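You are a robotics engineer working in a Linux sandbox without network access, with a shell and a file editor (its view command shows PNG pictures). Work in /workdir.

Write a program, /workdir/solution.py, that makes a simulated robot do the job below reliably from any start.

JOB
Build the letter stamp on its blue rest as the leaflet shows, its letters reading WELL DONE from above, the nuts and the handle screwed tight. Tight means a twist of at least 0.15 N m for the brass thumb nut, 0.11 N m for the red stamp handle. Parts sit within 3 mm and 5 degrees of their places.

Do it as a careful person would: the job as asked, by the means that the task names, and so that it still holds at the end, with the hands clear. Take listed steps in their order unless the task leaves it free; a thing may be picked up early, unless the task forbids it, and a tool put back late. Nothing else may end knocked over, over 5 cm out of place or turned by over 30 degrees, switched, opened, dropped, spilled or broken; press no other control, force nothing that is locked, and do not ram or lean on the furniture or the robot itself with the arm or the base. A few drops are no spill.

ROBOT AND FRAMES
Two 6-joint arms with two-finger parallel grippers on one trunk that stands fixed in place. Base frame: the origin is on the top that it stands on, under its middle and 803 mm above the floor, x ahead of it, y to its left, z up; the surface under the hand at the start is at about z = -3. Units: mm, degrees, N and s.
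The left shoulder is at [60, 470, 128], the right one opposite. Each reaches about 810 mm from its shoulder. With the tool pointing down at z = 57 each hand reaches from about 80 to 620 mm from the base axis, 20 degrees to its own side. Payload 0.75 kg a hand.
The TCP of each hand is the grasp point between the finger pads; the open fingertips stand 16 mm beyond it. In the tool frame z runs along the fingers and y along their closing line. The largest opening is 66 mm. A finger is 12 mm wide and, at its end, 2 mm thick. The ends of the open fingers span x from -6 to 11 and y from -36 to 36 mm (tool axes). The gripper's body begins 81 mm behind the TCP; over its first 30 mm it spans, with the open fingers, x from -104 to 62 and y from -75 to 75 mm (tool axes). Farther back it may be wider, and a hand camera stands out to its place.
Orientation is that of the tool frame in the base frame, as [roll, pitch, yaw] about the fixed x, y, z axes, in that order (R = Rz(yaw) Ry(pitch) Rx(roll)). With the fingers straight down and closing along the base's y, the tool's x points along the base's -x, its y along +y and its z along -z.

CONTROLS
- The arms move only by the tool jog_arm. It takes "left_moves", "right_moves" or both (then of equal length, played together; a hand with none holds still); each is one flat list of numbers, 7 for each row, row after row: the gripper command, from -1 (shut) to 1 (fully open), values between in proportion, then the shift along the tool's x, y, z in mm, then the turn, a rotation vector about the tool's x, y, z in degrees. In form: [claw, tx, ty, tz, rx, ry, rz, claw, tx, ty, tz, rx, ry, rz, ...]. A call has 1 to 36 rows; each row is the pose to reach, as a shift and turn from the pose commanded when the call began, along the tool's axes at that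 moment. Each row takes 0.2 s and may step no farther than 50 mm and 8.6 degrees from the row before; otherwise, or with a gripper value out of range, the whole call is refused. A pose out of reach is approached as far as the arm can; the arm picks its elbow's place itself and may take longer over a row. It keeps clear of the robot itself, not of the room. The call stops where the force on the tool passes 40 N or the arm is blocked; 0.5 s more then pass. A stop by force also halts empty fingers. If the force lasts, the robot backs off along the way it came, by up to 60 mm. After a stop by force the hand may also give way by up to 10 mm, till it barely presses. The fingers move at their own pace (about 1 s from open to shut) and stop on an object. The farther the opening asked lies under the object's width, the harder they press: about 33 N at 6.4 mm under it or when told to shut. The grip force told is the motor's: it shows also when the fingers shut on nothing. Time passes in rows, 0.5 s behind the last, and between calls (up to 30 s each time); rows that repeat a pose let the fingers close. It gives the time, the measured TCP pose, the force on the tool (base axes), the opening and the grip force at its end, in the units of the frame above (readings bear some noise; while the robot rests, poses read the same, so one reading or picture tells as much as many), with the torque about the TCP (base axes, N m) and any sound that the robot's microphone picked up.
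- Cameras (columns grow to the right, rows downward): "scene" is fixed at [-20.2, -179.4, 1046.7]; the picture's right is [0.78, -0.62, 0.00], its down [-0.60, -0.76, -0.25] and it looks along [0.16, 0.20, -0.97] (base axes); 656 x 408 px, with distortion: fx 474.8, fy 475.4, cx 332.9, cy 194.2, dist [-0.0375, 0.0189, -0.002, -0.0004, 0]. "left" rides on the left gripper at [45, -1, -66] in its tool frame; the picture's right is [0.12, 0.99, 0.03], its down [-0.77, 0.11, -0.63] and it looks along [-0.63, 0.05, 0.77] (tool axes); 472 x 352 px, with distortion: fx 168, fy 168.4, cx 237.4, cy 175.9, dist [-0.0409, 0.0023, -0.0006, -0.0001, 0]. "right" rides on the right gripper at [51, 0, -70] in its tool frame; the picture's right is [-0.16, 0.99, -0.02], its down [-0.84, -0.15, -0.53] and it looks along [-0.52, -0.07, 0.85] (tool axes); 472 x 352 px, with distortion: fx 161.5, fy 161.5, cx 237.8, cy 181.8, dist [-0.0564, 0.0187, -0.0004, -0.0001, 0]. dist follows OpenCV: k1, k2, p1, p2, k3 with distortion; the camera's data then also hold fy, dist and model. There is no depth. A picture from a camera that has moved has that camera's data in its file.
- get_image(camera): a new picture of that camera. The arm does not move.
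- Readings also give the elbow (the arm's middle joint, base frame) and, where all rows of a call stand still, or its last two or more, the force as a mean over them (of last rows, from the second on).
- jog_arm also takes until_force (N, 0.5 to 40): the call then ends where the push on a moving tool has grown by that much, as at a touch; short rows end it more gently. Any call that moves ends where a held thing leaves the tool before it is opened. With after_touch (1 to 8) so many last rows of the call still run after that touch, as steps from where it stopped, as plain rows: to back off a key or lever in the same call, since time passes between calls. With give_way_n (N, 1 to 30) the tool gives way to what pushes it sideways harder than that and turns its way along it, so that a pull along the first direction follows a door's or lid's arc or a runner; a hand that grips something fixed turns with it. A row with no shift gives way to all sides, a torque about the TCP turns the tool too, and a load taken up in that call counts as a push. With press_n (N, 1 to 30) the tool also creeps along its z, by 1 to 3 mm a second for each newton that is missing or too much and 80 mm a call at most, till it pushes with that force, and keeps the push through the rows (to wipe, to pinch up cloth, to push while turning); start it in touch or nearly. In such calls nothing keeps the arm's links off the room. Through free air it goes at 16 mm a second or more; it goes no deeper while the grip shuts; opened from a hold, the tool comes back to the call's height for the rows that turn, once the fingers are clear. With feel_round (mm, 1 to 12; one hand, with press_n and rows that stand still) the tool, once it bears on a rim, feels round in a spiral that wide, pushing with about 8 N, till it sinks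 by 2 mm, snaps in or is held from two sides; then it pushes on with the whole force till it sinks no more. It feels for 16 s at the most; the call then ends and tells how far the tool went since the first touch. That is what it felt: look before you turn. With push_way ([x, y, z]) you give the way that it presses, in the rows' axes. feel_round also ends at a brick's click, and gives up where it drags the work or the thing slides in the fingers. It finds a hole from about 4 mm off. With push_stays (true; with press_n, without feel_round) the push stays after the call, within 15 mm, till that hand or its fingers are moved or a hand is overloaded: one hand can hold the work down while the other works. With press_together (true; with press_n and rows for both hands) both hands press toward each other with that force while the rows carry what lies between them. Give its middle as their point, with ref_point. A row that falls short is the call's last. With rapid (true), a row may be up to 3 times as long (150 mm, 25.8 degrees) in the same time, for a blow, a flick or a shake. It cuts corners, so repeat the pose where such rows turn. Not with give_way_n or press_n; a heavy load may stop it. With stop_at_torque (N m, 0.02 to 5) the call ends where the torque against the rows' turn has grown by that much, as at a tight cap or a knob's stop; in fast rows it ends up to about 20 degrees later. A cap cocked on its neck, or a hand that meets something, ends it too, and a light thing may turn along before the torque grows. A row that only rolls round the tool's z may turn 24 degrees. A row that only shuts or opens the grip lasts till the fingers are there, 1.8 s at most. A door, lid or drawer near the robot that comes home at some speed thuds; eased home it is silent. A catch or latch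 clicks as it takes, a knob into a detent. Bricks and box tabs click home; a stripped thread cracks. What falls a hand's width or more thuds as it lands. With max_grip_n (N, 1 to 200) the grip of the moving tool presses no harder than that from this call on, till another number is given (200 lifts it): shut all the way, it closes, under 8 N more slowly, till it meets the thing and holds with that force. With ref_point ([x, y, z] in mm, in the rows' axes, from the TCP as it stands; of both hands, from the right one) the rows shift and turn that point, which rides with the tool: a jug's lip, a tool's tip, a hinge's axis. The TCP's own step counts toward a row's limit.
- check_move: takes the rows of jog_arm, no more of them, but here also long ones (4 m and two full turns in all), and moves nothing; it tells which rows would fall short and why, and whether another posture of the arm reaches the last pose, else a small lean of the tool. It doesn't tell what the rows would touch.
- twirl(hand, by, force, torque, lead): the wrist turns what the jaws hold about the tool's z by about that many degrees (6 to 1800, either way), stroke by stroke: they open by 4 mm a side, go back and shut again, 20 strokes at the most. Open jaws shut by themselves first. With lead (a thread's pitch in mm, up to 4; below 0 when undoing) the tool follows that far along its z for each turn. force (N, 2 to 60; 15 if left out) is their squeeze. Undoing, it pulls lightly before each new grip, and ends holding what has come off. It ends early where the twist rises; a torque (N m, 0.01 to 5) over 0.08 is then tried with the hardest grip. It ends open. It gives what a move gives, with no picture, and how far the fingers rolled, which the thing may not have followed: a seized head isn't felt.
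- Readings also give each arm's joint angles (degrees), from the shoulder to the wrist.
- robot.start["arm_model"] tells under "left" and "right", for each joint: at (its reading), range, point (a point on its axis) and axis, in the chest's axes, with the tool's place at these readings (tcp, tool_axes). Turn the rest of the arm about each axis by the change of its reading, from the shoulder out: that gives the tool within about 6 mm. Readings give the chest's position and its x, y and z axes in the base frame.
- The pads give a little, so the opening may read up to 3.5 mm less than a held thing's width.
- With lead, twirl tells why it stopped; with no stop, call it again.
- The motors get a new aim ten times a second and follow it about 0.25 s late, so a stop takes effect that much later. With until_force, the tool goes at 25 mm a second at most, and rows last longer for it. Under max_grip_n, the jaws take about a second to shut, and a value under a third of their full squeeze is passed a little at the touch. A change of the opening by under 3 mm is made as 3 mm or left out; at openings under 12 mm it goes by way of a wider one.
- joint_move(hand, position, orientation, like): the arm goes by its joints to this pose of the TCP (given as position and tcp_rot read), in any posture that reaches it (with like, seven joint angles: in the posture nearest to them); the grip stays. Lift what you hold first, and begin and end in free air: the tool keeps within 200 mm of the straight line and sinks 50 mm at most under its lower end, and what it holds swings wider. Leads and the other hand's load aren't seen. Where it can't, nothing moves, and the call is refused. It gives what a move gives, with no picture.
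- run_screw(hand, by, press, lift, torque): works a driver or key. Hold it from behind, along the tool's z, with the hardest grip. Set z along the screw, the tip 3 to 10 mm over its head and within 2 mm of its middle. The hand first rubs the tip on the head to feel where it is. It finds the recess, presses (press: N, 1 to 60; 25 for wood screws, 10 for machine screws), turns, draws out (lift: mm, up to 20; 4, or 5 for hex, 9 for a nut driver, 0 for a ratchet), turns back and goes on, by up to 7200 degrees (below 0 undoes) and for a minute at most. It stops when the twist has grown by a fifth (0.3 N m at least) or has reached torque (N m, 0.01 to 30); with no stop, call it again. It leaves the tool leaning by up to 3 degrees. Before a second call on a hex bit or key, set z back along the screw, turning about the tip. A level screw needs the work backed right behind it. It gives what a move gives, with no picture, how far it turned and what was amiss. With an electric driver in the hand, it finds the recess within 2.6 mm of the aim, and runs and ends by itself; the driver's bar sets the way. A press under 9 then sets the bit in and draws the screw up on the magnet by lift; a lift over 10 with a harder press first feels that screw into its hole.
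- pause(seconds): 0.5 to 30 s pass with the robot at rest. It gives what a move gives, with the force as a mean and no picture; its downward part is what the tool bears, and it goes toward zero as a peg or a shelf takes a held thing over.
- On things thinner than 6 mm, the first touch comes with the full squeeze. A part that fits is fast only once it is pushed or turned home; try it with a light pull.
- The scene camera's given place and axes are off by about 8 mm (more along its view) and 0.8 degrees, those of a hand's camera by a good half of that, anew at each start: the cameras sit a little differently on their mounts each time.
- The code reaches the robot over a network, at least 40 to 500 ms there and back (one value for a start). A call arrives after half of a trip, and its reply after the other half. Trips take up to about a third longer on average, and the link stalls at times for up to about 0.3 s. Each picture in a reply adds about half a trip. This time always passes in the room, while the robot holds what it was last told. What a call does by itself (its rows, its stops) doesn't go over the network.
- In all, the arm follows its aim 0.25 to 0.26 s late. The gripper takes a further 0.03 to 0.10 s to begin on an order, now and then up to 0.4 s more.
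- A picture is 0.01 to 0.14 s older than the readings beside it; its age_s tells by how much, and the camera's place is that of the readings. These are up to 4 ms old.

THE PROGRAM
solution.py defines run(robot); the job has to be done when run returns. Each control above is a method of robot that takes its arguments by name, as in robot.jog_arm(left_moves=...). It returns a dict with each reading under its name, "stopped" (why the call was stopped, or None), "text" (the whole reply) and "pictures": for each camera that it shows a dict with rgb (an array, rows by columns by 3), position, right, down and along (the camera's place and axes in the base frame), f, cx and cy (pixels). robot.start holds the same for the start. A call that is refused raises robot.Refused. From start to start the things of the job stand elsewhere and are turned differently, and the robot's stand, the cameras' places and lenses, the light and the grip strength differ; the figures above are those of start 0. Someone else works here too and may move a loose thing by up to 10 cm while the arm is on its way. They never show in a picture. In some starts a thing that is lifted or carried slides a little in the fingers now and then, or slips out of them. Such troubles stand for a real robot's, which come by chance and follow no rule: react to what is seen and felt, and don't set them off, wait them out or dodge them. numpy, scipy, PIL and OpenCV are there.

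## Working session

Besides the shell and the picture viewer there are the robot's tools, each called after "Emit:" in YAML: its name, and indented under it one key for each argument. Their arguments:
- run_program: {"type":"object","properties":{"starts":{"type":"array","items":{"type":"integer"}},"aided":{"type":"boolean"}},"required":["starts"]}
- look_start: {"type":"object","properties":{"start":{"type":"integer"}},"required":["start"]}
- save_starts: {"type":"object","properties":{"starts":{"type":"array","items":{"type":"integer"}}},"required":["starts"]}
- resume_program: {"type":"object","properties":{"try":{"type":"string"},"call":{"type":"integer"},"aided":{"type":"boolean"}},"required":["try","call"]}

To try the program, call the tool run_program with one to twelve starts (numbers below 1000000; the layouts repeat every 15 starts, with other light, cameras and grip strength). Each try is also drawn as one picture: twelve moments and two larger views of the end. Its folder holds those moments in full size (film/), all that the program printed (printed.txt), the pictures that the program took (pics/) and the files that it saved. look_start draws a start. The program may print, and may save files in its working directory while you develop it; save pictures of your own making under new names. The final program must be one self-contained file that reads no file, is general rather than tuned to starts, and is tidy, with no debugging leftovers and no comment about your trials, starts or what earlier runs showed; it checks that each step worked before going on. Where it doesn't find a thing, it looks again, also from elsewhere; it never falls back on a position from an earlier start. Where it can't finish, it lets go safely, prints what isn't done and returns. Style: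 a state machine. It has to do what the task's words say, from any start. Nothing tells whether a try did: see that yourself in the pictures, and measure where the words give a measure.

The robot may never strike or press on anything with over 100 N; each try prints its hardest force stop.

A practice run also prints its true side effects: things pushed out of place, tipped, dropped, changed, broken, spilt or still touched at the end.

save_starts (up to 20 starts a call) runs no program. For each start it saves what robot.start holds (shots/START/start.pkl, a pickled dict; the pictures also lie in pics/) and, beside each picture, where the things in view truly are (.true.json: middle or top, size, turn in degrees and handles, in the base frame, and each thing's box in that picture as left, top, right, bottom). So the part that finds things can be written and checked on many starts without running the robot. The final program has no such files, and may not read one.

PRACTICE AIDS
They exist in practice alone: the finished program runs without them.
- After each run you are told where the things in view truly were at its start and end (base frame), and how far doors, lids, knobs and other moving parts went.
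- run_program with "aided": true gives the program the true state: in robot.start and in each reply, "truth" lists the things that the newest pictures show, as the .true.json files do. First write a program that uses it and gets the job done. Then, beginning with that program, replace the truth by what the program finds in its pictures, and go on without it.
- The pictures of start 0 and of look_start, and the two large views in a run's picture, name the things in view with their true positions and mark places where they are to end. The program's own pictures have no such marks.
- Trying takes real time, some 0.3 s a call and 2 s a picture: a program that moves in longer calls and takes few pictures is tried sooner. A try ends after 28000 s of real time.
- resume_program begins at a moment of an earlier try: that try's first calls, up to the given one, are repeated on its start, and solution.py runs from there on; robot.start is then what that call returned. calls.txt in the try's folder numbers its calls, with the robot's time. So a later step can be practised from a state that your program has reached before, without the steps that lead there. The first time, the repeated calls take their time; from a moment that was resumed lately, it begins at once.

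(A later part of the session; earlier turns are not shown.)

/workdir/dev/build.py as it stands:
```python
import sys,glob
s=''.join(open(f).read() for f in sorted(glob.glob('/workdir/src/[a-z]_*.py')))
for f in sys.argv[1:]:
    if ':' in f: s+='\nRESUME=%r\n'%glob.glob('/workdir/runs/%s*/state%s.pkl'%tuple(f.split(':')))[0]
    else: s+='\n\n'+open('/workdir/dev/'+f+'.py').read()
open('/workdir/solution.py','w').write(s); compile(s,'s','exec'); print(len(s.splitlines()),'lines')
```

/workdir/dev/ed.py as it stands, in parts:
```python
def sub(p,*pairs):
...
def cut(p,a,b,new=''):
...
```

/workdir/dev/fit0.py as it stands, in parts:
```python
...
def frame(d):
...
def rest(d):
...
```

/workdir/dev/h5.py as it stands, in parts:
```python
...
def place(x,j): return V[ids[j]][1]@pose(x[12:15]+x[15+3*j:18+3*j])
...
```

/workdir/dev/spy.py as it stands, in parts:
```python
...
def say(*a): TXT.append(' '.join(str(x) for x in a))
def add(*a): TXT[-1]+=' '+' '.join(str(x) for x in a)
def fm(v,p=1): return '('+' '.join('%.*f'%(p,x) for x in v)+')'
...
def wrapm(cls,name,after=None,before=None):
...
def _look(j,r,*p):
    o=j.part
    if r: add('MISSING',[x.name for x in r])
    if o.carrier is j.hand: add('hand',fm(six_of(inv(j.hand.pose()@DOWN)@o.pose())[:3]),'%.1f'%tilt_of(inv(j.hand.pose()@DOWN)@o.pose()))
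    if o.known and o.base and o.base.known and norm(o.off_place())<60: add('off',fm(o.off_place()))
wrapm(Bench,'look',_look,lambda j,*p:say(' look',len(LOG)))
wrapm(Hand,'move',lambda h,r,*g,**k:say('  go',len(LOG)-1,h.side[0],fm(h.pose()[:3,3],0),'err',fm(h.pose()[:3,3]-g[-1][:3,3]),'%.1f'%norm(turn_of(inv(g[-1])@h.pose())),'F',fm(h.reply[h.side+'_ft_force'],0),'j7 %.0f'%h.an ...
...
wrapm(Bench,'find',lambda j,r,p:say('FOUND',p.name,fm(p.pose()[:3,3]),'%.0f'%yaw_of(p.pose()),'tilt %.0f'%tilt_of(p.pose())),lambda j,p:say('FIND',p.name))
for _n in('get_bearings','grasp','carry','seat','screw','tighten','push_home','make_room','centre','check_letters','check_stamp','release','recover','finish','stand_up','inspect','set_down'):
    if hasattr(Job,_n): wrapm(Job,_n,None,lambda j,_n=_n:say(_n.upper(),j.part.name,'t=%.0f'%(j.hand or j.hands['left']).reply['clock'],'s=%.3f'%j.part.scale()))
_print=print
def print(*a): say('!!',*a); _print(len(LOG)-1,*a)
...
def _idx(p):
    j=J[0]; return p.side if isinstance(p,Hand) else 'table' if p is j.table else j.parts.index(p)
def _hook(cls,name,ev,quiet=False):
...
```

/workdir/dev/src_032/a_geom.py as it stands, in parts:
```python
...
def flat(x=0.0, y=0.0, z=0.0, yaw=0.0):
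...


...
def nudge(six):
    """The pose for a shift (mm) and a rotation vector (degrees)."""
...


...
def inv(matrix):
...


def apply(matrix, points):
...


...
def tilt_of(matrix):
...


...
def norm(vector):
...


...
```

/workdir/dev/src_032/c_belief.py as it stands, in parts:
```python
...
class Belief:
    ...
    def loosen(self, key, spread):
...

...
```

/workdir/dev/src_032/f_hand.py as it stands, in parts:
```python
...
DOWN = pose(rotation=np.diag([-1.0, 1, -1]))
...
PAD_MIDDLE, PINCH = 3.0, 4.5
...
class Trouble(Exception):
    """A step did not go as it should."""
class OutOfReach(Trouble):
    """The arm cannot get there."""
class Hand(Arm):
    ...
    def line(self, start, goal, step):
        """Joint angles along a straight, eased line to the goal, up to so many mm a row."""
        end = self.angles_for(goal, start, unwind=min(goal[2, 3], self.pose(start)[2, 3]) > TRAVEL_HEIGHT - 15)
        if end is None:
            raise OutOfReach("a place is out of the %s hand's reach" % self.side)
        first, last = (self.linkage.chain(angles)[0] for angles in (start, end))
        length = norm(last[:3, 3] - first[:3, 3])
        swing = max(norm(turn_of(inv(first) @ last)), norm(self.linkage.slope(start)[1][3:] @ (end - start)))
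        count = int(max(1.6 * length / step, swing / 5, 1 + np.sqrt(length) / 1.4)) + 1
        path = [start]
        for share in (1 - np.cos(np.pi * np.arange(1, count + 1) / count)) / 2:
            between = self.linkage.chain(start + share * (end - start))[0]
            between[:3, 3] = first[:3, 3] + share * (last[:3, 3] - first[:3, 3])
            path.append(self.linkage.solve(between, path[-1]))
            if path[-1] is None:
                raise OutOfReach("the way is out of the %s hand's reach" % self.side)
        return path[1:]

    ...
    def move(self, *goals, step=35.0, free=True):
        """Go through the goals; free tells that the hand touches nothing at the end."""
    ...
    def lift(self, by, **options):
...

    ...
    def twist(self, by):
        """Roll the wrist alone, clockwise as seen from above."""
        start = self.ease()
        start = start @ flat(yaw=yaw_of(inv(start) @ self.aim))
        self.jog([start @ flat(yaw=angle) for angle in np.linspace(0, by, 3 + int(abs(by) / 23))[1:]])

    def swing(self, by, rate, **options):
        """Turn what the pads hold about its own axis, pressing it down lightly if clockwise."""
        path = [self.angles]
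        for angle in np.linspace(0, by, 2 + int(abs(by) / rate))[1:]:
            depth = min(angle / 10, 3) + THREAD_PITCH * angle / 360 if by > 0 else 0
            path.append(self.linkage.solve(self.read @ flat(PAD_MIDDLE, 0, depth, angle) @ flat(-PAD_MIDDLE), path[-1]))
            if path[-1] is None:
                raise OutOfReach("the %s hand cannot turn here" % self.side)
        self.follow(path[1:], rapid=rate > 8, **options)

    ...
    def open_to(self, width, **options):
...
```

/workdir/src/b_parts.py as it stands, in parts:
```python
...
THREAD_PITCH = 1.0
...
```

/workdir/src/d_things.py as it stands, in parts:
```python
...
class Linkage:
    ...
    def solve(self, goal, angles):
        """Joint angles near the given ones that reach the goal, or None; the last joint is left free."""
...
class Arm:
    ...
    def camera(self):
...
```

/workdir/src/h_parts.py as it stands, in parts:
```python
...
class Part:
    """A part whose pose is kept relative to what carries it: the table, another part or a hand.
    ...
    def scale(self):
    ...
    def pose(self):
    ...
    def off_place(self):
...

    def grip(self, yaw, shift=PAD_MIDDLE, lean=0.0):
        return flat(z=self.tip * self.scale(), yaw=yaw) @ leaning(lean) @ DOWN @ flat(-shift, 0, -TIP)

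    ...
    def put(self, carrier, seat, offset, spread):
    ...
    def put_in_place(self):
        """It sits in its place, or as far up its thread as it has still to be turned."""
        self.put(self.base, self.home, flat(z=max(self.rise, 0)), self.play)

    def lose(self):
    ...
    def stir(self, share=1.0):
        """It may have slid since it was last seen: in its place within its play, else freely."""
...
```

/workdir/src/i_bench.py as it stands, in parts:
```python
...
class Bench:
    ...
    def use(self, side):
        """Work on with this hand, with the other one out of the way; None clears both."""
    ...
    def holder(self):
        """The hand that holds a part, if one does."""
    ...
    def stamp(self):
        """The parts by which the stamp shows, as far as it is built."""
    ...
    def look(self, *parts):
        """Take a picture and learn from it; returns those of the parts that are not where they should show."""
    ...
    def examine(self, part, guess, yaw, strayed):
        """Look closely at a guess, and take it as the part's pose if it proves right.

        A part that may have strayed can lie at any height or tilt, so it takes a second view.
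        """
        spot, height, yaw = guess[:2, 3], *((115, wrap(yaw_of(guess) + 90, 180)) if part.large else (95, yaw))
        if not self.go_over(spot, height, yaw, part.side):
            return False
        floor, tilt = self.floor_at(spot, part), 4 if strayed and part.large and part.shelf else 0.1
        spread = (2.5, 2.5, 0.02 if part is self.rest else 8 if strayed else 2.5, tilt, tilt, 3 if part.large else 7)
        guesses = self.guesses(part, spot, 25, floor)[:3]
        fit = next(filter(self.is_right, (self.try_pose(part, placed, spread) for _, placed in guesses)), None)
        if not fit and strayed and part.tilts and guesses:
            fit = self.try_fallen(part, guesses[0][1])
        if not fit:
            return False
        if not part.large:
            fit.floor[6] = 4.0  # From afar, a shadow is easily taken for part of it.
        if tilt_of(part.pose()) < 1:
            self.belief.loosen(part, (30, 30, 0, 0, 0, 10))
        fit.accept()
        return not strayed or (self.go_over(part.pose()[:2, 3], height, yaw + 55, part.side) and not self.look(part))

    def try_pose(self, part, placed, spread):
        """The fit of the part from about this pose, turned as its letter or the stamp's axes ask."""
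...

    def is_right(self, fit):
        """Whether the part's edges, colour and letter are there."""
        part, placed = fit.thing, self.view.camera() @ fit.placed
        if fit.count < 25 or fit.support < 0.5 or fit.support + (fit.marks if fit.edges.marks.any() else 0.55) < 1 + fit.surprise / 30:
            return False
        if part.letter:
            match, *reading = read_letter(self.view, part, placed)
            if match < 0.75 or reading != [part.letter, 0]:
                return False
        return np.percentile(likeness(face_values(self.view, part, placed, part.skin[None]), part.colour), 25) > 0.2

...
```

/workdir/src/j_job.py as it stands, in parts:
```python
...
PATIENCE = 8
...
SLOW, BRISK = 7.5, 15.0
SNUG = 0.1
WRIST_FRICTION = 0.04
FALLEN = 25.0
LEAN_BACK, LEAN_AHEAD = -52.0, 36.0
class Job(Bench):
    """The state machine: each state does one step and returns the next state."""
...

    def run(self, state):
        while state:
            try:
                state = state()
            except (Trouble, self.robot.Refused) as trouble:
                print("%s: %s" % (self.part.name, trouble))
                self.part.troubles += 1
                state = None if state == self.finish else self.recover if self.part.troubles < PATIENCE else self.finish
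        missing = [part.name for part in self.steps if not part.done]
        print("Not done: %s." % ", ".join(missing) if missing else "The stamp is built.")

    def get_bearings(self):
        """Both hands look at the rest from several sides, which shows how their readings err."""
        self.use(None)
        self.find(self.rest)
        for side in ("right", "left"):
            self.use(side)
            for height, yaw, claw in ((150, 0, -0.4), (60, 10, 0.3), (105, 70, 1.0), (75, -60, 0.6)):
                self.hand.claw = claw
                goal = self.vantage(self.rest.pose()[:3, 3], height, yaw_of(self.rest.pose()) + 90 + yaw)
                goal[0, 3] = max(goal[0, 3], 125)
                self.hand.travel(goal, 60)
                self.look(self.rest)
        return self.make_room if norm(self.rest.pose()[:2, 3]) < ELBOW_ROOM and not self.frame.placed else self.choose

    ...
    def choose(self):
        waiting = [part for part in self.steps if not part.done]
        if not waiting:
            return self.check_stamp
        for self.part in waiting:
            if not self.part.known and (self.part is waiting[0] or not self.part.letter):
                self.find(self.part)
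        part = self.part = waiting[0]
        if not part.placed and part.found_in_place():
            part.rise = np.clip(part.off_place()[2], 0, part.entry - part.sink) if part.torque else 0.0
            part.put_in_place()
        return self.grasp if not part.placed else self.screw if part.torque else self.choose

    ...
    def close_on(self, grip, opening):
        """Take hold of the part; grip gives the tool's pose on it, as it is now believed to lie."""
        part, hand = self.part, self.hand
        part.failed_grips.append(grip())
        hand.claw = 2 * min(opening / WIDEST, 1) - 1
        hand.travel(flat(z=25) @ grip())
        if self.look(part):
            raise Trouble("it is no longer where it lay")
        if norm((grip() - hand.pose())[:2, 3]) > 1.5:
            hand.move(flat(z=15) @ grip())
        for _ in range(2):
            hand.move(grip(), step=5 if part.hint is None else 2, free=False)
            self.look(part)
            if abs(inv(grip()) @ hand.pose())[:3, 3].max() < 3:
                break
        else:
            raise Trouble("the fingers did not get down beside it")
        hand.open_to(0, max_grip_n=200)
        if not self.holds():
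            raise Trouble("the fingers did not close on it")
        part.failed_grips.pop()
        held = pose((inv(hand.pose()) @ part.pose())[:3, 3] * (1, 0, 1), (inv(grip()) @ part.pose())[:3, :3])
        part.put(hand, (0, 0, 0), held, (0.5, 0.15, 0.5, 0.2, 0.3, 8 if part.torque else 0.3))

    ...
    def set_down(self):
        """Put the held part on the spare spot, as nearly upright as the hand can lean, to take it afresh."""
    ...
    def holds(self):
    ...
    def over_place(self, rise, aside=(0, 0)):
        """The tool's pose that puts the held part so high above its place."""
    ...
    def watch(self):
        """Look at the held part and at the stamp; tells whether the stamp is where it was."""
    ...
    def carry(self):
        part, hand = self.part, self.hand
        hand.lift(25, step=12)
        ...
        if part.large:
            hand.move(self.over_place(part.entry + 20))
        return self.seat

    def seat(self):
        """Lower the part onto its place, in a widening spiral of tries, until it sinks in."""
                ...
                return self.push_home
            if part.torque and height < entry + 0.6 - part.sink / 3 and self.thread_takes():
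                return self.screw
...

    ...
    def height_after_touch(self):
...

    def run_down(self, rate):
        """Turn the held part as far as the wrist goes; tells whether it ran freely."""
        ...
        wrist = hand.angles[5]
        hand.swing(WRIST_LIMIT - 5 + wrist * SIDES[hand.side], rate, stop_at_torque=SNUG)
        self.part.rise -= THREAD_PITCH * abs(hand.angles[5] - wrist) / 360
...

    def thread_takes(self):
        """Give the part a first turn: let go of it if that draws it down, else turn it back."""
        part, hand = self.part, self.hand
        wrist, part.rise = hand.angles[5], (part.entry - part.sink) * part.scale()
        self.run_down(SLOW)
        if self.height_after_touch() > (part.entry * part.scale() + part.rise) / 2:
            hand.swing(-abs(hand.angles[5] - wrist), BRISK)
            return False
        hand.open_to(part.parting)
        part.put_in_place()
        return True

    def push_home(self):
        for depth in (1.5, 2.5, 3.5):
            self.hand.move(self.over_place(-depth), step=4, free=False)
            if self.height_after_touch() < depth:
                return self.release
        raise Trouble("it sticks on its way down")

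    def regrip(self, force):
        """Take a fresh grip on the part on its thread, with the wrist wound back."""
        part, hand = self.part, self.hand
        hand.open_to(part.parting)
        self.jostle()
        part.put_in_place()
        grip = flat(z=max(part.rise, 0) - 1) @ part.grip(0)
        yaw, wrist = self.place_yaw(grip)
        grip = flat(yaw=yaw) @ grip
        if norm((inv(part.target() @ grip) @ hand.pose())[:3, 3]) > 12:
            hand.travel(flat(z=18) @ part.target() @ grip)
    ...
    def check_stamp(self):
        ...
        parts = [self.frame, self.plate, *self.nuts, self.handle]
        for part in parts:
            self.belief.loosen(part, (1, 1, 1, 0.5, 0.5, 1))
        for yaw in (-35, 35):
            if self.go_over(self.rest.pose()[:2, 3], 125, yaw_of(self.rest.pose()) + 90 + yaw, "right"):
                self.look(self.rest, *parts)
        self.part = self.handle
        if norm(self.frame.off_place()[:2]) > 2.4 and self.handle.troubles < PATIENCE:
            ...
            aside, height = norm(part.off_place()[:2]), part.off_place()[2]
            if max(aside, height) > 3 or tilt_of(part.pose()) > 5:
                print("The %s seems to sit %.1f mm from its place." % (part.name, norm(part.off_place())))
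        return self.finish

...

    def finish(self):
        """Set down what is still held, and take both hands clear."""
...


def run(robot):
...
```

View /workdir/v/a.png

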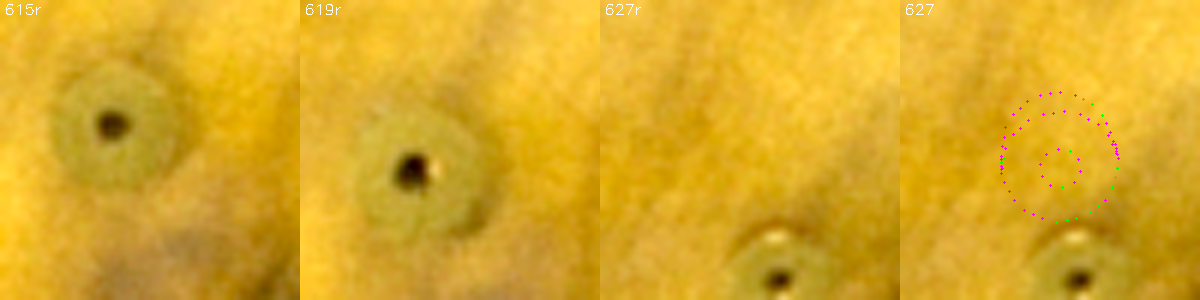

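```bash
cd /workdir && cat > /tmp/e.py <<'EOF'
exec(open('/workdir/dev/ed.py').read())
sub('f_hand.py',("np.linspace(0, by, 3 + int(abs(by) / 23))[1:]]","np.linspace(0, by, 2 + int(abs(by) / 23))]"))
cut('f_hand.py','    def swing(','            if path[-1] is None:\n                raise OutOfReach("the %s hand cannot','''    def swing(self, by, rate, axis, **options):
        """Turn what the pads hold clockwise about its axis, which lies so far along the tool's x, pressing it down lightly."""
        path = [self.angles]
        for angle in np.linspace(0, by, 2 + int(abs(by) / rate))[1:]:
            depth = min(angle / 10, 3) + THREAD_PITCH * angle / 360
            path.append(self.linkage.solve(self.read @ flat(axis, 0, depth, angle) @ flat(-axis), path[-1]))
''')
sub('h_parts.py',('''    def grip(self, yaw, shift''','''    def at_thread(self):
        """Whether it is so near its thread that it may have caught."""
        return bool(self.torque) and self.base.known and norm(self.off_place()[:2]) < 8 and self.off_place()[2] < self.entry + 3

    def off_thread(self):
        """Below zero where its hole has gone over the stud: the higher and the farther aside, the more."""
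        return self.off_place()[2] - self.entry * self.scale() + norm(self.off_place()[:2]) / 2

    def grip(self, yaw, shift'''),
('''        self.put(self.base, self.home, flat(z=max(self.rise, 0)), self.play)''','''        if self.torque and not self.placed:
            self.rise = np.clip(self.off_place()[2] + 0.5, 0, self.entry - self.sink)
        self.put(self.base, self.home, flat(z=max(self.rise, 0)), self.play)'''))
sub('i_bench.py',('''        fit = next(filter(self.is_right, (self.try_pose(part, placed, spread) for _, placed in guesses)), None)
''','''        fits = ((self.try_pose(part, placed, spread), 0.12 * (strayed and score > 0.25)) for score, placed in guesses)
        fit = next((fit for fit, favour in fits if self.is_right(fit, favour * (part in self.nuts))), None)
'''),
('''    def is_right(self, fit):
        """Whether the part's edges, colour and letter are there."""
        part, placed = fit.thing, self.view.camera() @ fit.placed
        if fit.count < 25 or fit.support < 0.5 or fit.support + (fit.marks if fit.edges.marks.any() else 0.55) < 1 + fit.surprise / 30:
''','''    def is_right(self, fit, favour):
        """Whether the part's edges, colour and letter are there; favour allows for a ground of its own colour."""
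        part, placed = fit.thing, self.view.camera() @ fit.placed
        support, marks = fit.support + favour, fit.marks + favour if fit.edges.marks.any() else 0.55
        if fit.count < 25 or support < 0.5 or support + marks < 1 + fit.surprise / 30:
'''))
sub('j_job.py',
("                state = None if state == self.finish else self.recover if self.part.troubles < PATIENCE else self.finish\n",
"""                way_out = {self.give_up: self.finish, self.finish: None}
                state = way_out.get(state, self.recover if self.part.troubles < PATIENCE else self.give_up)
"""),
("""            self.use(side)
            for height, yaw, claw""","""            self.use(side)
            missed = 0
            for height, yaw, claw"""),
("""                self.look(self.rest)
        return self.make_room""","""                missed += len(self.look(self.rest))
                if missed > 1:
                    self.rest.lose()
                    raise Trouble("the rest is no longer where it stood")
        return self.make_room"""),
("""            part.rise = np.clip(part.off_place()[2], 0, part.entry - part.sink) if part.torque else 0.0
""",""),
("""        part, hand = self.part, self.hand
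        held, spare =""","""        part, hand = self.part, self.hand
        if self.is_fast():
            return self.screw
        held, spare ="""),
("""        part, hand = self.part, self.hand
        hand.lift(25, step=12)
""","""        part, hand = self.part, self.hand
        if self.is_fast():
            return self.screw
        hand.lift(25, step=12)
"""),
("""            hand.move(self.over_place(part.entry + 20))
        return self.seat
""","""            hand.move(self.over_place(part.entry + 20))
        askew = part.torque and tilt_of(DOWN @ inv(hand.pose()) @ part.pose()) > ASKEW and part.set_downs < 3
        return self.set_down if askew else self.seat
"""),
("FALLEN = 25.0","ASKEW, FALLEN = 6.0, 25.0"),
("height < entry + 0.6 - part.sink / 3 and","part.off_thread() < 0.9 + attempt / 4 and"),
("    def run_down(self, rate):","    def run_down(self, rate, axis=PAD_MIDDLE):"),
("rate, stop_at_torque=SNUG)","rate, axis, stop_at_torque=SNUG)"),
("""        for part in parts:
            self.belief.loosen(part, (1, 1, 1, 0.5, 0.5, 1))
""","""        for part in parts:
            self.belief.loosen(part, (1, 1, 1, 0.5, 0.5, 1))
        unseen = set(parts)
"""),
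("                self.look(self.rest, *parts)\n","                unseen &= set(self.look(*self.stamp(), self.handle))\n"),
("""            if max(aside, height) > 3 or tilt_of(part.pose()) > 5:
                print("The %s seems to sit %.1f mm from its place." % (part.name, norm(part.off_place())))
""","""            if part in unseen or max(aside, height) > 3 or tilt_of(part.pose()) > 5:
                print("The %s does not seem to sit right in its place." % part.name)
"""))
cut('j_job.py','    def thread_takes','    def push_home','''    def thread_takes(self):
        """Give the part a first turn; if that does not put it on its thread, wind the wrist back above it."""
        part, hand = self.part, self.hand
        wrist = hand.angles[5]
        self.run_down(SLOW, (inv(hand.pose()) @ part.pose())[0, 3])
        self.height_after_touch()
        if part.off_thread() < 0.2 or self.is_fast():
            return True
        hand.lift(part.entry + 8 - part.off_place()[2])
        hand.twist(-abs(hand.angles[5] - wrist))
        return False

    def is_fast(self):
        """Whether the held part is caught on its thread, so that the stamp follows a light pull."""
        part, hand = self.part, self.hand
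        start, rise = hand.pose(), 1
        while part.at_thread() and rise < 20:
            rise += 3
            hand.move(flat(z=rise) @ start, step=3, free=False)
            self.belief.loosen(self.frame, (1, 1, 2, 1, 2, 1))
            self.watch()
            lifted = apply(nudge(self.belief[self.frame]), part.home)[2] - part.home[2]
            if lifted > 2.5:
                hand.move(start, step=3, free=False)
                self.frame.stir()
                return True
        return False

''')
cut('j_job.py','    def finish(self)','\n\ndef run(','''    def give_up(self):
        """Set down what is still held."""
        self.hand = self.holder() or self.hand
        if self.part.carrier is self.hand and self.holds():
            self.part.set_downs = 0
            self.set_down()
        return self.finish

    def finish(self):
        self.hand.open_to(max(self.part.parting, self.hand.opening))
        self.use(None)
''')
EOF
python /tmp/e.py; grep -n "^SNAP\|^SEAT nut\|^SEAT plate" runs/032_start38/say.txt runs/032_start29/say.txt runs/032_start34/say.txt | grep -A1 "SEAT plate"
```

```text
runs/032_start38/say.txt:419:SEAT plate t=620 s=0.958
runs/032_start38/say.txt:433:SNAP 323
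--
runs/032_start29/say.txt:404:SEAT plate t=575 s=0.981
runs/032_start29/say.txt:419:SNAP 314
--
runs/032_start34/say.txt:470:SEAT plate t=660 s=0.983
runs/032_start34/say.txt:483:SNAP 361
```

```bash
cd /workdir && python - <<'EOF'
s=open('dev/spy.py').read()
s=s.replace("'table' if p is j.table else j.parts.index(p)","'table' if p is j.table else j.parts.index(j.plate if p is j.stack else p)")
s=s.replace("'stand_up','inspect',","'give_up',")
s=s.replace("_print=print","wrapm(Job,'is_fast',lambda j,r:j.part.torque and say('  is_fast',r))\n_print=print")
s=s.replace("add('off',fm(o.off_place()))","add('off',fm(o.off_place()))\n    if j.stack in p: add('fz',fm(j.belief[j.frame][2:5]))")
open('dev/spy.py','w').write(s)
EOF
cat > dev/xe.py <<'EOF'
_ot=Part.off_thread; _touch=Job.touch; _first=set()
def off_thread(p):
    if sys._getframe(1).f_code.co_name=='thread_takes': return 9
    if p not in _first: _first.add(p); return 0
    return _ot(p)
Part.off_thread=off_thread
Job.touch=lambda j,a:_touch(j,np.array([3.5,3.]) if j.part in(j.nuts[0],j.handle) and j.part not in _first else a)
EOF
python dev/build.py spy xe; cat dev/sum.py
```

```text
1909 lines
import sys,glob,re
for run in sys.argv[1:]:
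  for d in sorted(glob.glob(f'/workdir/runs/{run}*')):
    T=open(d+'/say.txt').read(); print('==',d.split('/')[-1],'grip',re.findall(r'claw \d+ 0 \S+ (\S+)',T)[:1])
    S=re.split(r'\n(?=[A-Z_]{4,} )',T); o=[]
    for s in S:
        h=s.split('\n')[0].split() or ['']
        if h[0]=='SEAT': o.append('%s%d'%(h[-3][:2],s.count(' look')//2))
        if h[0]=='PUSH_HOME': o[-1]+='(%s)'%re.findall(r'off \(\S+ \S+ (\S+)\)',s)[-1] if 'off' in s else '(?)'
        if h[0]=='SCREW': o[-1]+='.'
        if h[0]=='TIGHTEN': o.append('T['+'|'.join('%d:%s'%(len(m),','.join(x[2:] for x in sorted(m,key=float)[-2:])) for m in [re.findall(r'twist \d+ [26] j7 \S+ M (\S+)',r) for r in re.split(r'claw \d+ 0 ',s)[1:]])+']')
        if h[0]=='RECOVER': o.append('!')
    print(' ',*o)
```

Emit:
run_program:
  starts: [44,49]
  aided: true

```text
start 44: the program ran to its end; ended at 1330 s after 718 calls; force stops 0; side effects: none; picture: runs/035_start44/film.png
truly, at the start (base frame, mm): blue stamp rest middle [102.0, -15.0, 6.0], turned -90.0 degrees; white letter frame middle [77.0, -281.0, 31.0], turned 71.0 degrees; red letter block middle [122.0, 167.0, 16.0], turned -4.0 degrees; yellow letter block middle [72.0, 133.0, 16.0], turned -1.0 degrees; green letter block middle [84.0, 283.0, 16.0], turned -3.0 degrees; green letter block middle [131.0, 280.0, 16.0], turned -1.0 degrees; blue letter block middle [120.0, 129.0, 16.0], turned -95.0 degrees; orange letter block middle [78.0, 208.0, 16.0], turned 88.0 degrees; purple letter block middle [125.0, 204.0, 16.0], turned 86.0 degrees; yellow letter block middle [129.0, 242.0, 16.0], turned -2.0 degrees; brown back plate middle [166.0, -296.0, 20.0], turned 84.0 degrees; brass thumb nut middle [45.0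, -195.0, 9.0], turned -94.0 degrees; brass thumb nut middle [5.0, -301.0, 9.0], turned 129.0 degrees; red stamp handle middle [25.0, -248.0, 23.0], turned -78.0 degrees; letter stamp leaflet middle [476.0, -9.0, 120.0], turned -83.0 degrees; blank white sheet middle [290.0, 305.0, -5.0], its own corners [[209.0, 405.0, -2.0], [224.0, 195.0, -1.0], [371.0, 206.0, -5.0], [356.0, 415.0, -5.0]], 100% lying open
truly, at the end (base frame, mm): blue stamp rest middle [138.0, -32.0, 6.0], turned -90.0 degrees; white letter frame middle [138.0, -32.0, 29.0], turned 89.0 degrees; red letter block middle [155.0, -3.0, 19.0], turned -91.0 degrees; yellow letter block middle [154.0, -23.0, 19.0], turned -91.0 degrees; green letter block middle [154.0, -62.0, 19.0], turned -91.0 degrees; green letter block middle [154.0, -42.0, 19.0], turned -91.0 degrees; blue letter block middle [122.0, -2.0, 19.0], turned -91.0 degrees; orange letter block middle [122.0, -22.0, 19.0], turned 89.0 degrees; purple letter block middle [122.0, -42.0, 19.0], turned 89.0 degrees; yellow letter block middle [122.0, -62.0, 19.0], turned -91.0 degrees; brown back plate middle [138.0, -31.0, 39.0], turned 89.0 degrees; brass thumb nut middle [139.0, 25.0, 45.0], turned 67.0 degrees; brass thumb nut middle [137.0, -89.0, 46.0], turned -15.0 degrees; red stamp handle middle [138.0, -31.0, 60.0], turned -94.0 degrees; blank white sheet middle [290.0, 305.0, -5.0], its own corners [[209.0, 405.0, -2.0], [224.0, 195.0, -1.0], [371.0, 206.0, -5.0], [356.0, 415.0, -5.0]], 100% lying open; stamped sheet middle [320.0, -368.0, -5.0], its own corners [[222.0, -262.0, -2.0], [218.0, -474.0, -5.0], [422.0, -476.0, -1.0], [422.0, -261.0, -5.0]], 100% lying open
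truly, parts that move: red ink pad lid turns from 0 (shut) to 178 (open) degrees: -0 at the start, -0 to -0 on the way, -0 at the end
718 The stamp is built.
calls 719 pics 194 (1918 114) real 2112 cpu 78

start 49: the program ran to its end; ended at 852 s after 366 calls; force stops 0; side effects: none; picture: runs/035_start49/film.png
truly, at the start (base frame, mm): blue stamp rest middle [143.0, 28.0, 1.0], turned -103.0 degrees; white letter frame middle [89.0, -247.0, 26.0], turned 100.0 degrees; red letter block middle [84.0, 323.0, 11.0], turned -93.0 degrees; yellow letter block middle [40.0, 245.0, 11.0], turned 0.0 degrees; green letter block middle [92.0, 171.0, 11.0], turned -179.0 degrees; green letter block middle [86.0, 285.0, 11.0], turned 93.0 degrees; blue letter block middle [88.0, 247.0, 11.0], turned -3.0 degrees; orange letter block middle [37.0, 321.0, 11.0], turned -173.0 degrees; purple letter block middle [90.0, 209.0, 11.0], turned 96.0 degrees; yellow letter block middle [44.0, 169.0, 11.0], turned -85.0 degrees; brown back plate middle [183.0, -229.0, 16.0], turned -88.0 degrees; brass thumb nut middle [12.0, -223.0, 4.0], turned 142.0 degrees; brass thumb nut middle [32.0, -316.0, 4.0], turned -5.0 degrees; red stamp handle middle [34.0, -265.0, 19.0], turned -174.0 degrees; cream stamp middle [389.0, -520.0, 10.0], turned 104.0 degrees; cream stamp cap middle [389.0, -520.0, -4.0], turned 104.0 degrees
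truly, at the end (base frame, mm): blue stamp rest middle [143.0, 28.0, 1.0], turned -103.0 degrees; white letter frame middle [144.0, 27.0, 28.0], turned 78.0 degrees; red letter block middle [166.0, 53.0, 17.0], turned -102.0 degrees; yellow letter block middle [162.0, 33.0, 18.0], turned -102.0 degrees; green letter block middle [154.0, -6.0, 19.0], turned -102.0 degrees; green letter block middle [158.0, 14.0, 18.0], turned -102.0 degrees; blue letter block middle [135.0, 59.0, 16.0], turned -102.0 degrees; orange letter block middle [130.0, 40.0, 17.0], turned 78.0 degrees; purple letter block middle [126.0, 20.0, 17.0], turned 78.0 degrees; yellow letter block middle [122.0, 0.0, 18.0], turned -102.0 degrees; brown back plate middle [143.0, 27.0, 38.0], turned -102.0 degrees; brass thumb nut middle [12.0, -224.0, 4.0], turned 142.0 degrees; brass thumb nut middle [242.0, -137.0, -3.0], turned -18.0 degrees; red stamp handle middle [34.0, -266.0, 19.0], turned -174.0 degrees; blank white sheet middle [289.0, 328.0, -9.0], its own corners [[205.0, 426.0, -7.0], [225.0, 217.0, -6.0], [372.0, 231.0, -9.0], [352.0, 440.0, -9.0]], 100% lying open; red ink pad lid middle [453.0, 311.0, 2.0], turned to -0.0 degrees (shut 0.0, open 178.0)
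truly, parts that move: red ink pad lid turns from 0 (shut) to 178 (open) degrees: -0 at the start, -0 to -0 on the way, -0 at the end
357 nut: a place is out of the right hand's reach
358 nut: a place is out of the right hand's reach
 = sorted(untried + self.guesses(part, spot, 130, self.floor_at(spot, part))[:3], key=by_score)
                                                             ~~~~~~~~~~~~~^^^^^^^^^^^^
  File "solution.py", line 1302, in floor_at
    under = [other.point(*other.shape.middle)[2, 3] - 3 for other in self.stamp() if other.known and other is not part
                                                                                     ^^^^^^^^^^^
AttributeError: 'Stack' object has no attribute 'known'

calls 367 pics 139 (880 119) real 1040 cpu 39
```

```bash
cd /workdir; ls; ls runs | tail -8; wc -l src/*.py; cat runs/035_start49/say.txt | head -150
```

```text
dev
pics
runs
shots
solution.py
src
start0
v
031_start23
032_start29
032_start34
032_start38
033_start29
034_start29
035_start44
035_start49
  216 src/a_geom.py
  134 src/b_parts.py
   63 src/c_belief.py
  129 src/d_things.py
  147 src/e_view.py
  189 src/f_hand.py
  139 src/g_find.py
  156 src/h_parts.py
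  195 src/i_bench.py
  434 src/j_job.py
 1802 total

GET_BEARINGS rest t=0 s=1.000
  go 1 r (279 -309 133) err (-0.7 0.6 -1.5) 0.3 F (1 0 2) j7 36
  go 2 l (280 310 134) err (0.3 0.4 -0.6) 0.2 F (-1 -0 3) j7 36
FIND rest
  go 3 r (179 -1 129) err (-0.7 -1.4 -0.6) 0.4 F (-1 -5 -1) j7 76
 look 4 | guess 0.62@153,30 0.26@103,44 0.22@161,60
  go 5 r (167 27 117) err (-0.7 1.2 1.7) 0.3 F (-0 -5 -2) j7 93
 look 6 | guess 0.59@149,30 re:400/0.78/2.2
FOUND rest (134.5 32.3 -5.0) -104 tilt 0
  go 7 r (149 29 152) err (-0.0 0.0 1.9) 0.2 F (0 1 -3) j7 94
 look 8 re:327/0.84/1.1
  go 9 r (149 31 57) err (-0.0 -1.7 -2.7) 0.4 F (-1 2 2) j7 84
 look 10 re:348/0.79/2.0
  go 11 r (139 46 105) err (-1.4 0.3 -0.1) 0.4 F (-1 -6 -2) j7 25
 look 12 re:334/0.76/1.0
  go 13 r (136 18 76) err (-0.4 -0.6 0.6) 0.7 F (2 4 0) j7 155
 look 14 re:276/0.71/0.7
  go 15 r (278 -310 135) err (-1.9 -0.0 -0.3) 0.2 F (3 2 1) j7 37
  go 16 l (145 31 148) err (-1.8 1.3 -2.0) 0.4 F (-1 5 -2) j7 66
 look 17 re:346/0.71/2.0
  go 18 l (156 29 59) err (0.5 0.6 -1.3) 0.4 F (0 -1 1) j7 72
 look 19 re:464/0.62/1.0
  go 20 l (147 42 106) err (0.0 -0.2 1.1) 0.1 F (0 -1 -2) j7 132
 look 21 re:357/0.62/1.7
  go 22 l (145 14 76) err (2.1 -1.3 1.1) 0.3 F (-0 4 -0) j7 3
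 look 23 re:345/0.61/1.8 re:344/0.61/1.3
SNAP 23
FIND frame
  go 24 l (280 309 133) err (0.3 -0.7 -2.2) 0.4 F (3 -2 -1) j7 34
  go 25 r (115 -230 130) err (-0.2 0.1 0.2) 0.2 F (-0 -2 0) j7 79
 look 26 | guess 0.70@84,-246 0.27@92,-292 0.19@86,-330
  go 27 r (99 -243 116) err (0.2 0.2 1.4) 0.4 F (1 3 -0) j7 71
 look 28 | guess 0.67@84,-248 0.12@86,-222 fr:353/0.93/1.2
FOUND frame (85.3 -245.9 8.6) -80 tilt 0
FIND plate
  go 29 r (116 -230 131) err (1.1 -0.1 1.0) 0.4 F (-1 -2 -0) j7 78
 look 30 | guess 0.39@176,-230 0.20@180,-248 0.18@174,-176
  go 31 r (29 -228 130) err (-1.1 1.6 0.4) 0.4 F (1 -1 -0) j7 98
 look 32 | guess 0.25@145,-234 0.17@89,-206 0.17@117,-304
  go 33 r (192 -230 115) err (1.3 -0.3 0.4) 0.2 F (-1 -2 -0) j7 63
 look 34 | guess 0.68@178,-228 0.18@178,-208 0.15@184,-254 pl:172/0.84/0.4
FOUND plate (178.2 -227.9 9.1) -89 tilt 0
FIND nut
  go 35 r (201 -230 131) err (1.0 -0.3 0.7) 0.4 F (-1 -3 -1) j7 61
 look 36 | guess 0.18@129,-291 0.18@128,-281 0.16@121,-275
  go 37 r (115 -229 131) err (-0.4 1.4 0.9) 0.2 F (0 3 -0) j7 79
 look 38 | guess 0.64@29,-313 0.29@38,-305 0.17@39,-315
  go 39 r (44 -308 94) err (0.0 1.1 -0.7) 0.1 F (-1 2 1) j7 97
 look 40 | guess 0.72@29,-314 0.10@40,-332 0.06@28,-334 nu:50/0.68/1.2
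FOUND nut (29.4 -315.0 -0.3) 3 tilt 0
FIND nut
  go 41 r (30 -232 130) err (-0.2 -1.8 -0.4) 0.2 F (0 -2 0) j7 98
 look 42 | guess 0.79@8,-222 0.20@30,-300 0.16@15,-214
  go 43 r (23 -222 94) err (-0.2 0.1 -0.7) 0.1 F (0 1 0) j7 100
 look 44 | guess 0.74@8,-222 0.11@9,-210 0.11@18,-241 nu:52/0.65/1.2m0.6
FOUND nut (8.1 -222.0 0.3) -0 tilt 0
FIND handle
  go 45 r (31 -230 130) err (1.0 -0.4 -0.0) 0.0 F (-0 3 0) j7 98
 look 46 | guess 0.70@28,-263 0.10@-47,-227 0.09@-48,-232
  go 47 r (44 -263 96) err (0.3 -0.2 0.6) 0.2 F (0 2 1) j7 95
 look 48 | guess 0.73@29,-263 0.07@37,-276 0.06@39,-252 ha:51/0.90/1.2
FOUND handle (29.6 -264.0 -0.2) -1 tilt 0
GRASP frame t=117 s=0.981
  grip yaw 180 lean 0 cramped 0
  go 49 r (80 -216 51) err (0.3 0.6 0.1) 0.3 F (1 1 2) j7 -13
 look 50 fr:268/0.90/1.7
  go 51 r (80 -216 25) err (-0.5 0.8 -0.4) 0.2 F (0 0 2) j7 -13
 look 52 fr:247/0.76/3.0
  claw 53 0 54.3 32.3
CARRY frame t=132 s=0.982
  go 54 r (79 -216 49) err (-0.5 0.2 -0.7) 0.2 F (-0 1 -4) j7 -13
  go 55 r (242 34 64) err (0.6 -1.5 -0.3) 0.4 F (-0 1 1) j7 -4
 look 56 fr:235/0.79/1.6 re:91/0.67/2.6 hand (-30.7 0.1 -16.9) 0.3
  go 57 r (145 59 48) err (-1.3 0.1 -1.2) 0.1 F (-0 -7 -0) j7 6
SEAT frame t=144 s=0.982
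  go 58 r (147 60 34) err (0.4 0.6 -1.2) 0.2 F (0 2 1) j7 6
 look 59 fr:235/0.80/0.6 re:33/0.86/0.4 hand (-30.7 0.1 -16.9) 0.3 off (-0.3 0.3 11.7)
  go 60 r (147 59 31) err (1.0 0.2 -1.1) 0.2 F (1 2 -1) j7 5
  go 61 r (147 59 24) err (0.8 -0.2 -0.8) 0.1 F (0 -0 2) j7 6
 look 62 fr:235/0.80/0.5 re:95/0.85/1.8 hand (-30.7 0.1 -16.9) 0.3 off (-0.1 0.5 1.0)
PUSH_HOME frame t=151 s=0.981
  go 63 r (147 59 23) err (0.7 0.5 1.4) 0.1 F (0 -0 2) j7 6
 look 64 fr:235/0.80/0.5 re:102/0.83/4.1 re:101/0.85/1.8 hand (-30.7 0.1 -16.9) 0.4 off (-1.1 0.3 -0.1)
RELEASE frame t=154 s=0.981
  claw 65 66 65.9 0.0
  go 66 r (146 59 66) err (0.0 0.1 -0.4) 0.2 F (0 1 -2) j7 6
 look 67 re:171/0.77/2.6 fr:276/0.93/0.4 off (-0.1 0.5 -0.0)
SNAP 67
FIND letter W
  go 68 r (280 -311 135) err (0.0 -1.2 0.2) 0.3 F (2 2 -1) j7 38
  go 69 l (115 229 131) err (-0.3 -1.0 1.0) 0.2 F (-1 2 -1) j7 74
 look 70 | guess 0.28@81,320 0.16@40,208 0.10@90,329
  go 71 l (31 229 130) err (0.9 -0.7 -0.2) 0.1 F (0 4 -0) j7 93
 look 72 | guess 0.19@38,208 0.16@-59,189 0.08@75,332
  go 73 l (200 231 128) err (0.2 1.3 -1.9) 0.2 F (-2 2 -1) j7 56
 look 74 | guess 0.14@86,320 0.08@104,103 0.08@272,156
  go 75 l (97 313 97) err (-1.2 0.0 2.3) 0.5 F (1 -3 1) j7 73
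 look 76 | guess 0.39@80,324 0.07@80,311 0.06@79,341 W:67/0.74/1.0
FOUND letter W (80.2 324.4 0.2) -94 tilt 0
GRASP letter W t=181 s=0.981
  grip yaw 0 lean 0 cramped 0
  go 77 l (81 322 57) err (0.5 0.8 -0.4) 0.5 F (-0 -1 2) j7 -16
 look 78 W:98/0.68/1.9
  go 79 l (81 321 33) err (-0.1 0.1 1.0) 0.3 F (1 0 2) j7 -15
 look 80 W:104/0.58/0.5 W:104/0.58/0.4
  claw 81 0 15.9 32.9
CARRY letter W t=195 s=0.982
  go 82 l (82 321 58) err (0.4 0.3 0.3) 0.4 F (-0 -1 -4) j7 -15
  go 83 l (163 50 84) err (0.7 0.5 0.2) 0.3 F (-1 -0 2) j7 -29
 look 84 W:88/0.64/1.3 re:268/0.72/1.7 fr:230/0.85/2.3 hand (-3.2 -0.0 -32.4) 0.0 off (-0.0 0.7 49.5)
SEAT letter W t=204 s=0.982
  go 85 l (162 51 56) err (0.7 1.0 0.3) 0.3 F (1 -0 2) j7 -30
 look 86 W:88/0.62/2.4 W:88/0.60/1.1 re:222/0.67/1.7 fr:208/0.79/1.4 hand (-3.2 -0.0 -32.2) 0.1 off (-0.8 0.6 21.6)
  go 87 l (162 48 52) err (0.9 -1.5 0.4) 0.4 F (-0 4 -0) j7 -30
  go 88 l (161 50 52) err (-0.3 0.5 0.7) 0.2 F (0 0 1) j7 -30
  go 89 l (161 50 51) err (-0.2 0.7 -0.2) 0.3 F (1 -0 1) j7 -29
  go 90 l (161 50 44) err (0.5 0.2 -0.3) 0.4 F (-0 0 2) j7 -30
 look 91 W:79/0.63/2.5 re:278/0.73/1.6 fr:225/0.81/1.7 hand (-3.1 -0.0 -32.5) 0.1 off (-0.1 0.5 9.5)
PUSH_HOME letter W t=215 s=0.982
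  go 92 l (162 50 36) err (0.4 -0.2 2.7) 0.4 F (-0 5 14) j7 -29
 look 93 W:72/0.61/1.1 W:72/0.62/0.5 re:272/0.73/1.7 fr:217/0.79/2.3 hand (-3.1 -0.0 -32.6) 0.1 off (-0.1 0.5 1.3)
RELEASE letter W t=218 s=0.982
  claw 94 23 23.0 0.0
  go 95 l (162 50 76) err (0.5 0.2 -2.9) 0.4 F (0 -0 -3) j7 -30
 look 96 re:259/0.70/2.1 fr:259/0.82/0.8 W:86/0.75/1.7 off (0.4 0.4 0.1)
SNAP 96
FIND letter E
  go 97 l (114 230 132) err (-0.5 -0.2 2.2) 0.4 F (0 -3 0) j7 74
 look 98 | guess 0.44@39,245 0.42@42,170 0.24@34,170
  go 99 l (53 245 94) err (-0.8 -0.2 -0.6) 0.3 F (0 -0 2) j7 89
 look 100 | guess 0.59@37,246 0.25@25,245 0.15@26,231 E:69/0.83/1.1
FOUND letter E (37.1 245.4 -0.3) -1 tilt 0
GRASP letter E t=234 s=0.983
  grip yaw 0 lean 0 cramped 0
  go 101 l (39 245 57) err (-0.8 -0.8 1.1) 0.4 F (0 -0 1) j7 92
 look 102 E:98/0.77/2.0
  go 103 l (40 245 31) err (-0.1 -0.8 0.2) 0.3 F (-0 -1 2) j7 90
 look 104 E:103/0.71/3.1
  claw 105 0 15.9 33.0
CARRY letter E t=245 s=0.983
  go 106 l (41 244 56) err (1.6 -1.0 0.1) 0.2 F (-0 -0 -3) j7 90
  go 107 l (158 32 83) err (1.1 -0.0 -0.3) 0.1 F (0 -1 1) j7 -29
 look 108 E:89/0.75/0.9 re:221/0.67/1.6 fr:205/0.82/2.2 hand (-3.0 0.0 -31.7) 0.0 off (-0.6 1.2 48.8)
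SEAT letter E t=255 s=0.983
  go 109 l (157 32 55) err (0.5 0.8 0.7) 0.3 F (0 -1 2) j7 -28
 look 110 E:89/0.67/2.6 re:219/0.64/0.7 fr:214/0.81/1.3 hand (-3.0 -0.0 -31.6) 0.1 off (-0.6 0.4 21.6)
  go 111 l (157 31 52) err (0.6 -0.0 1.1) 0.3 F (1 -0 1) j7 -28
  go 112 l (157 32 43) err (0.3 0.7 -0.8) 0.2 F (0 0 2) j7 -29
 look 113 E:77/0.67/0.8 re:219/0.62/1.3 re:219/0.62/0.6 fr:212/0.80/1.1 hand (-3.0 -0.0 -31.6) 0.1 off (-0.0 0.2 9.3)
```

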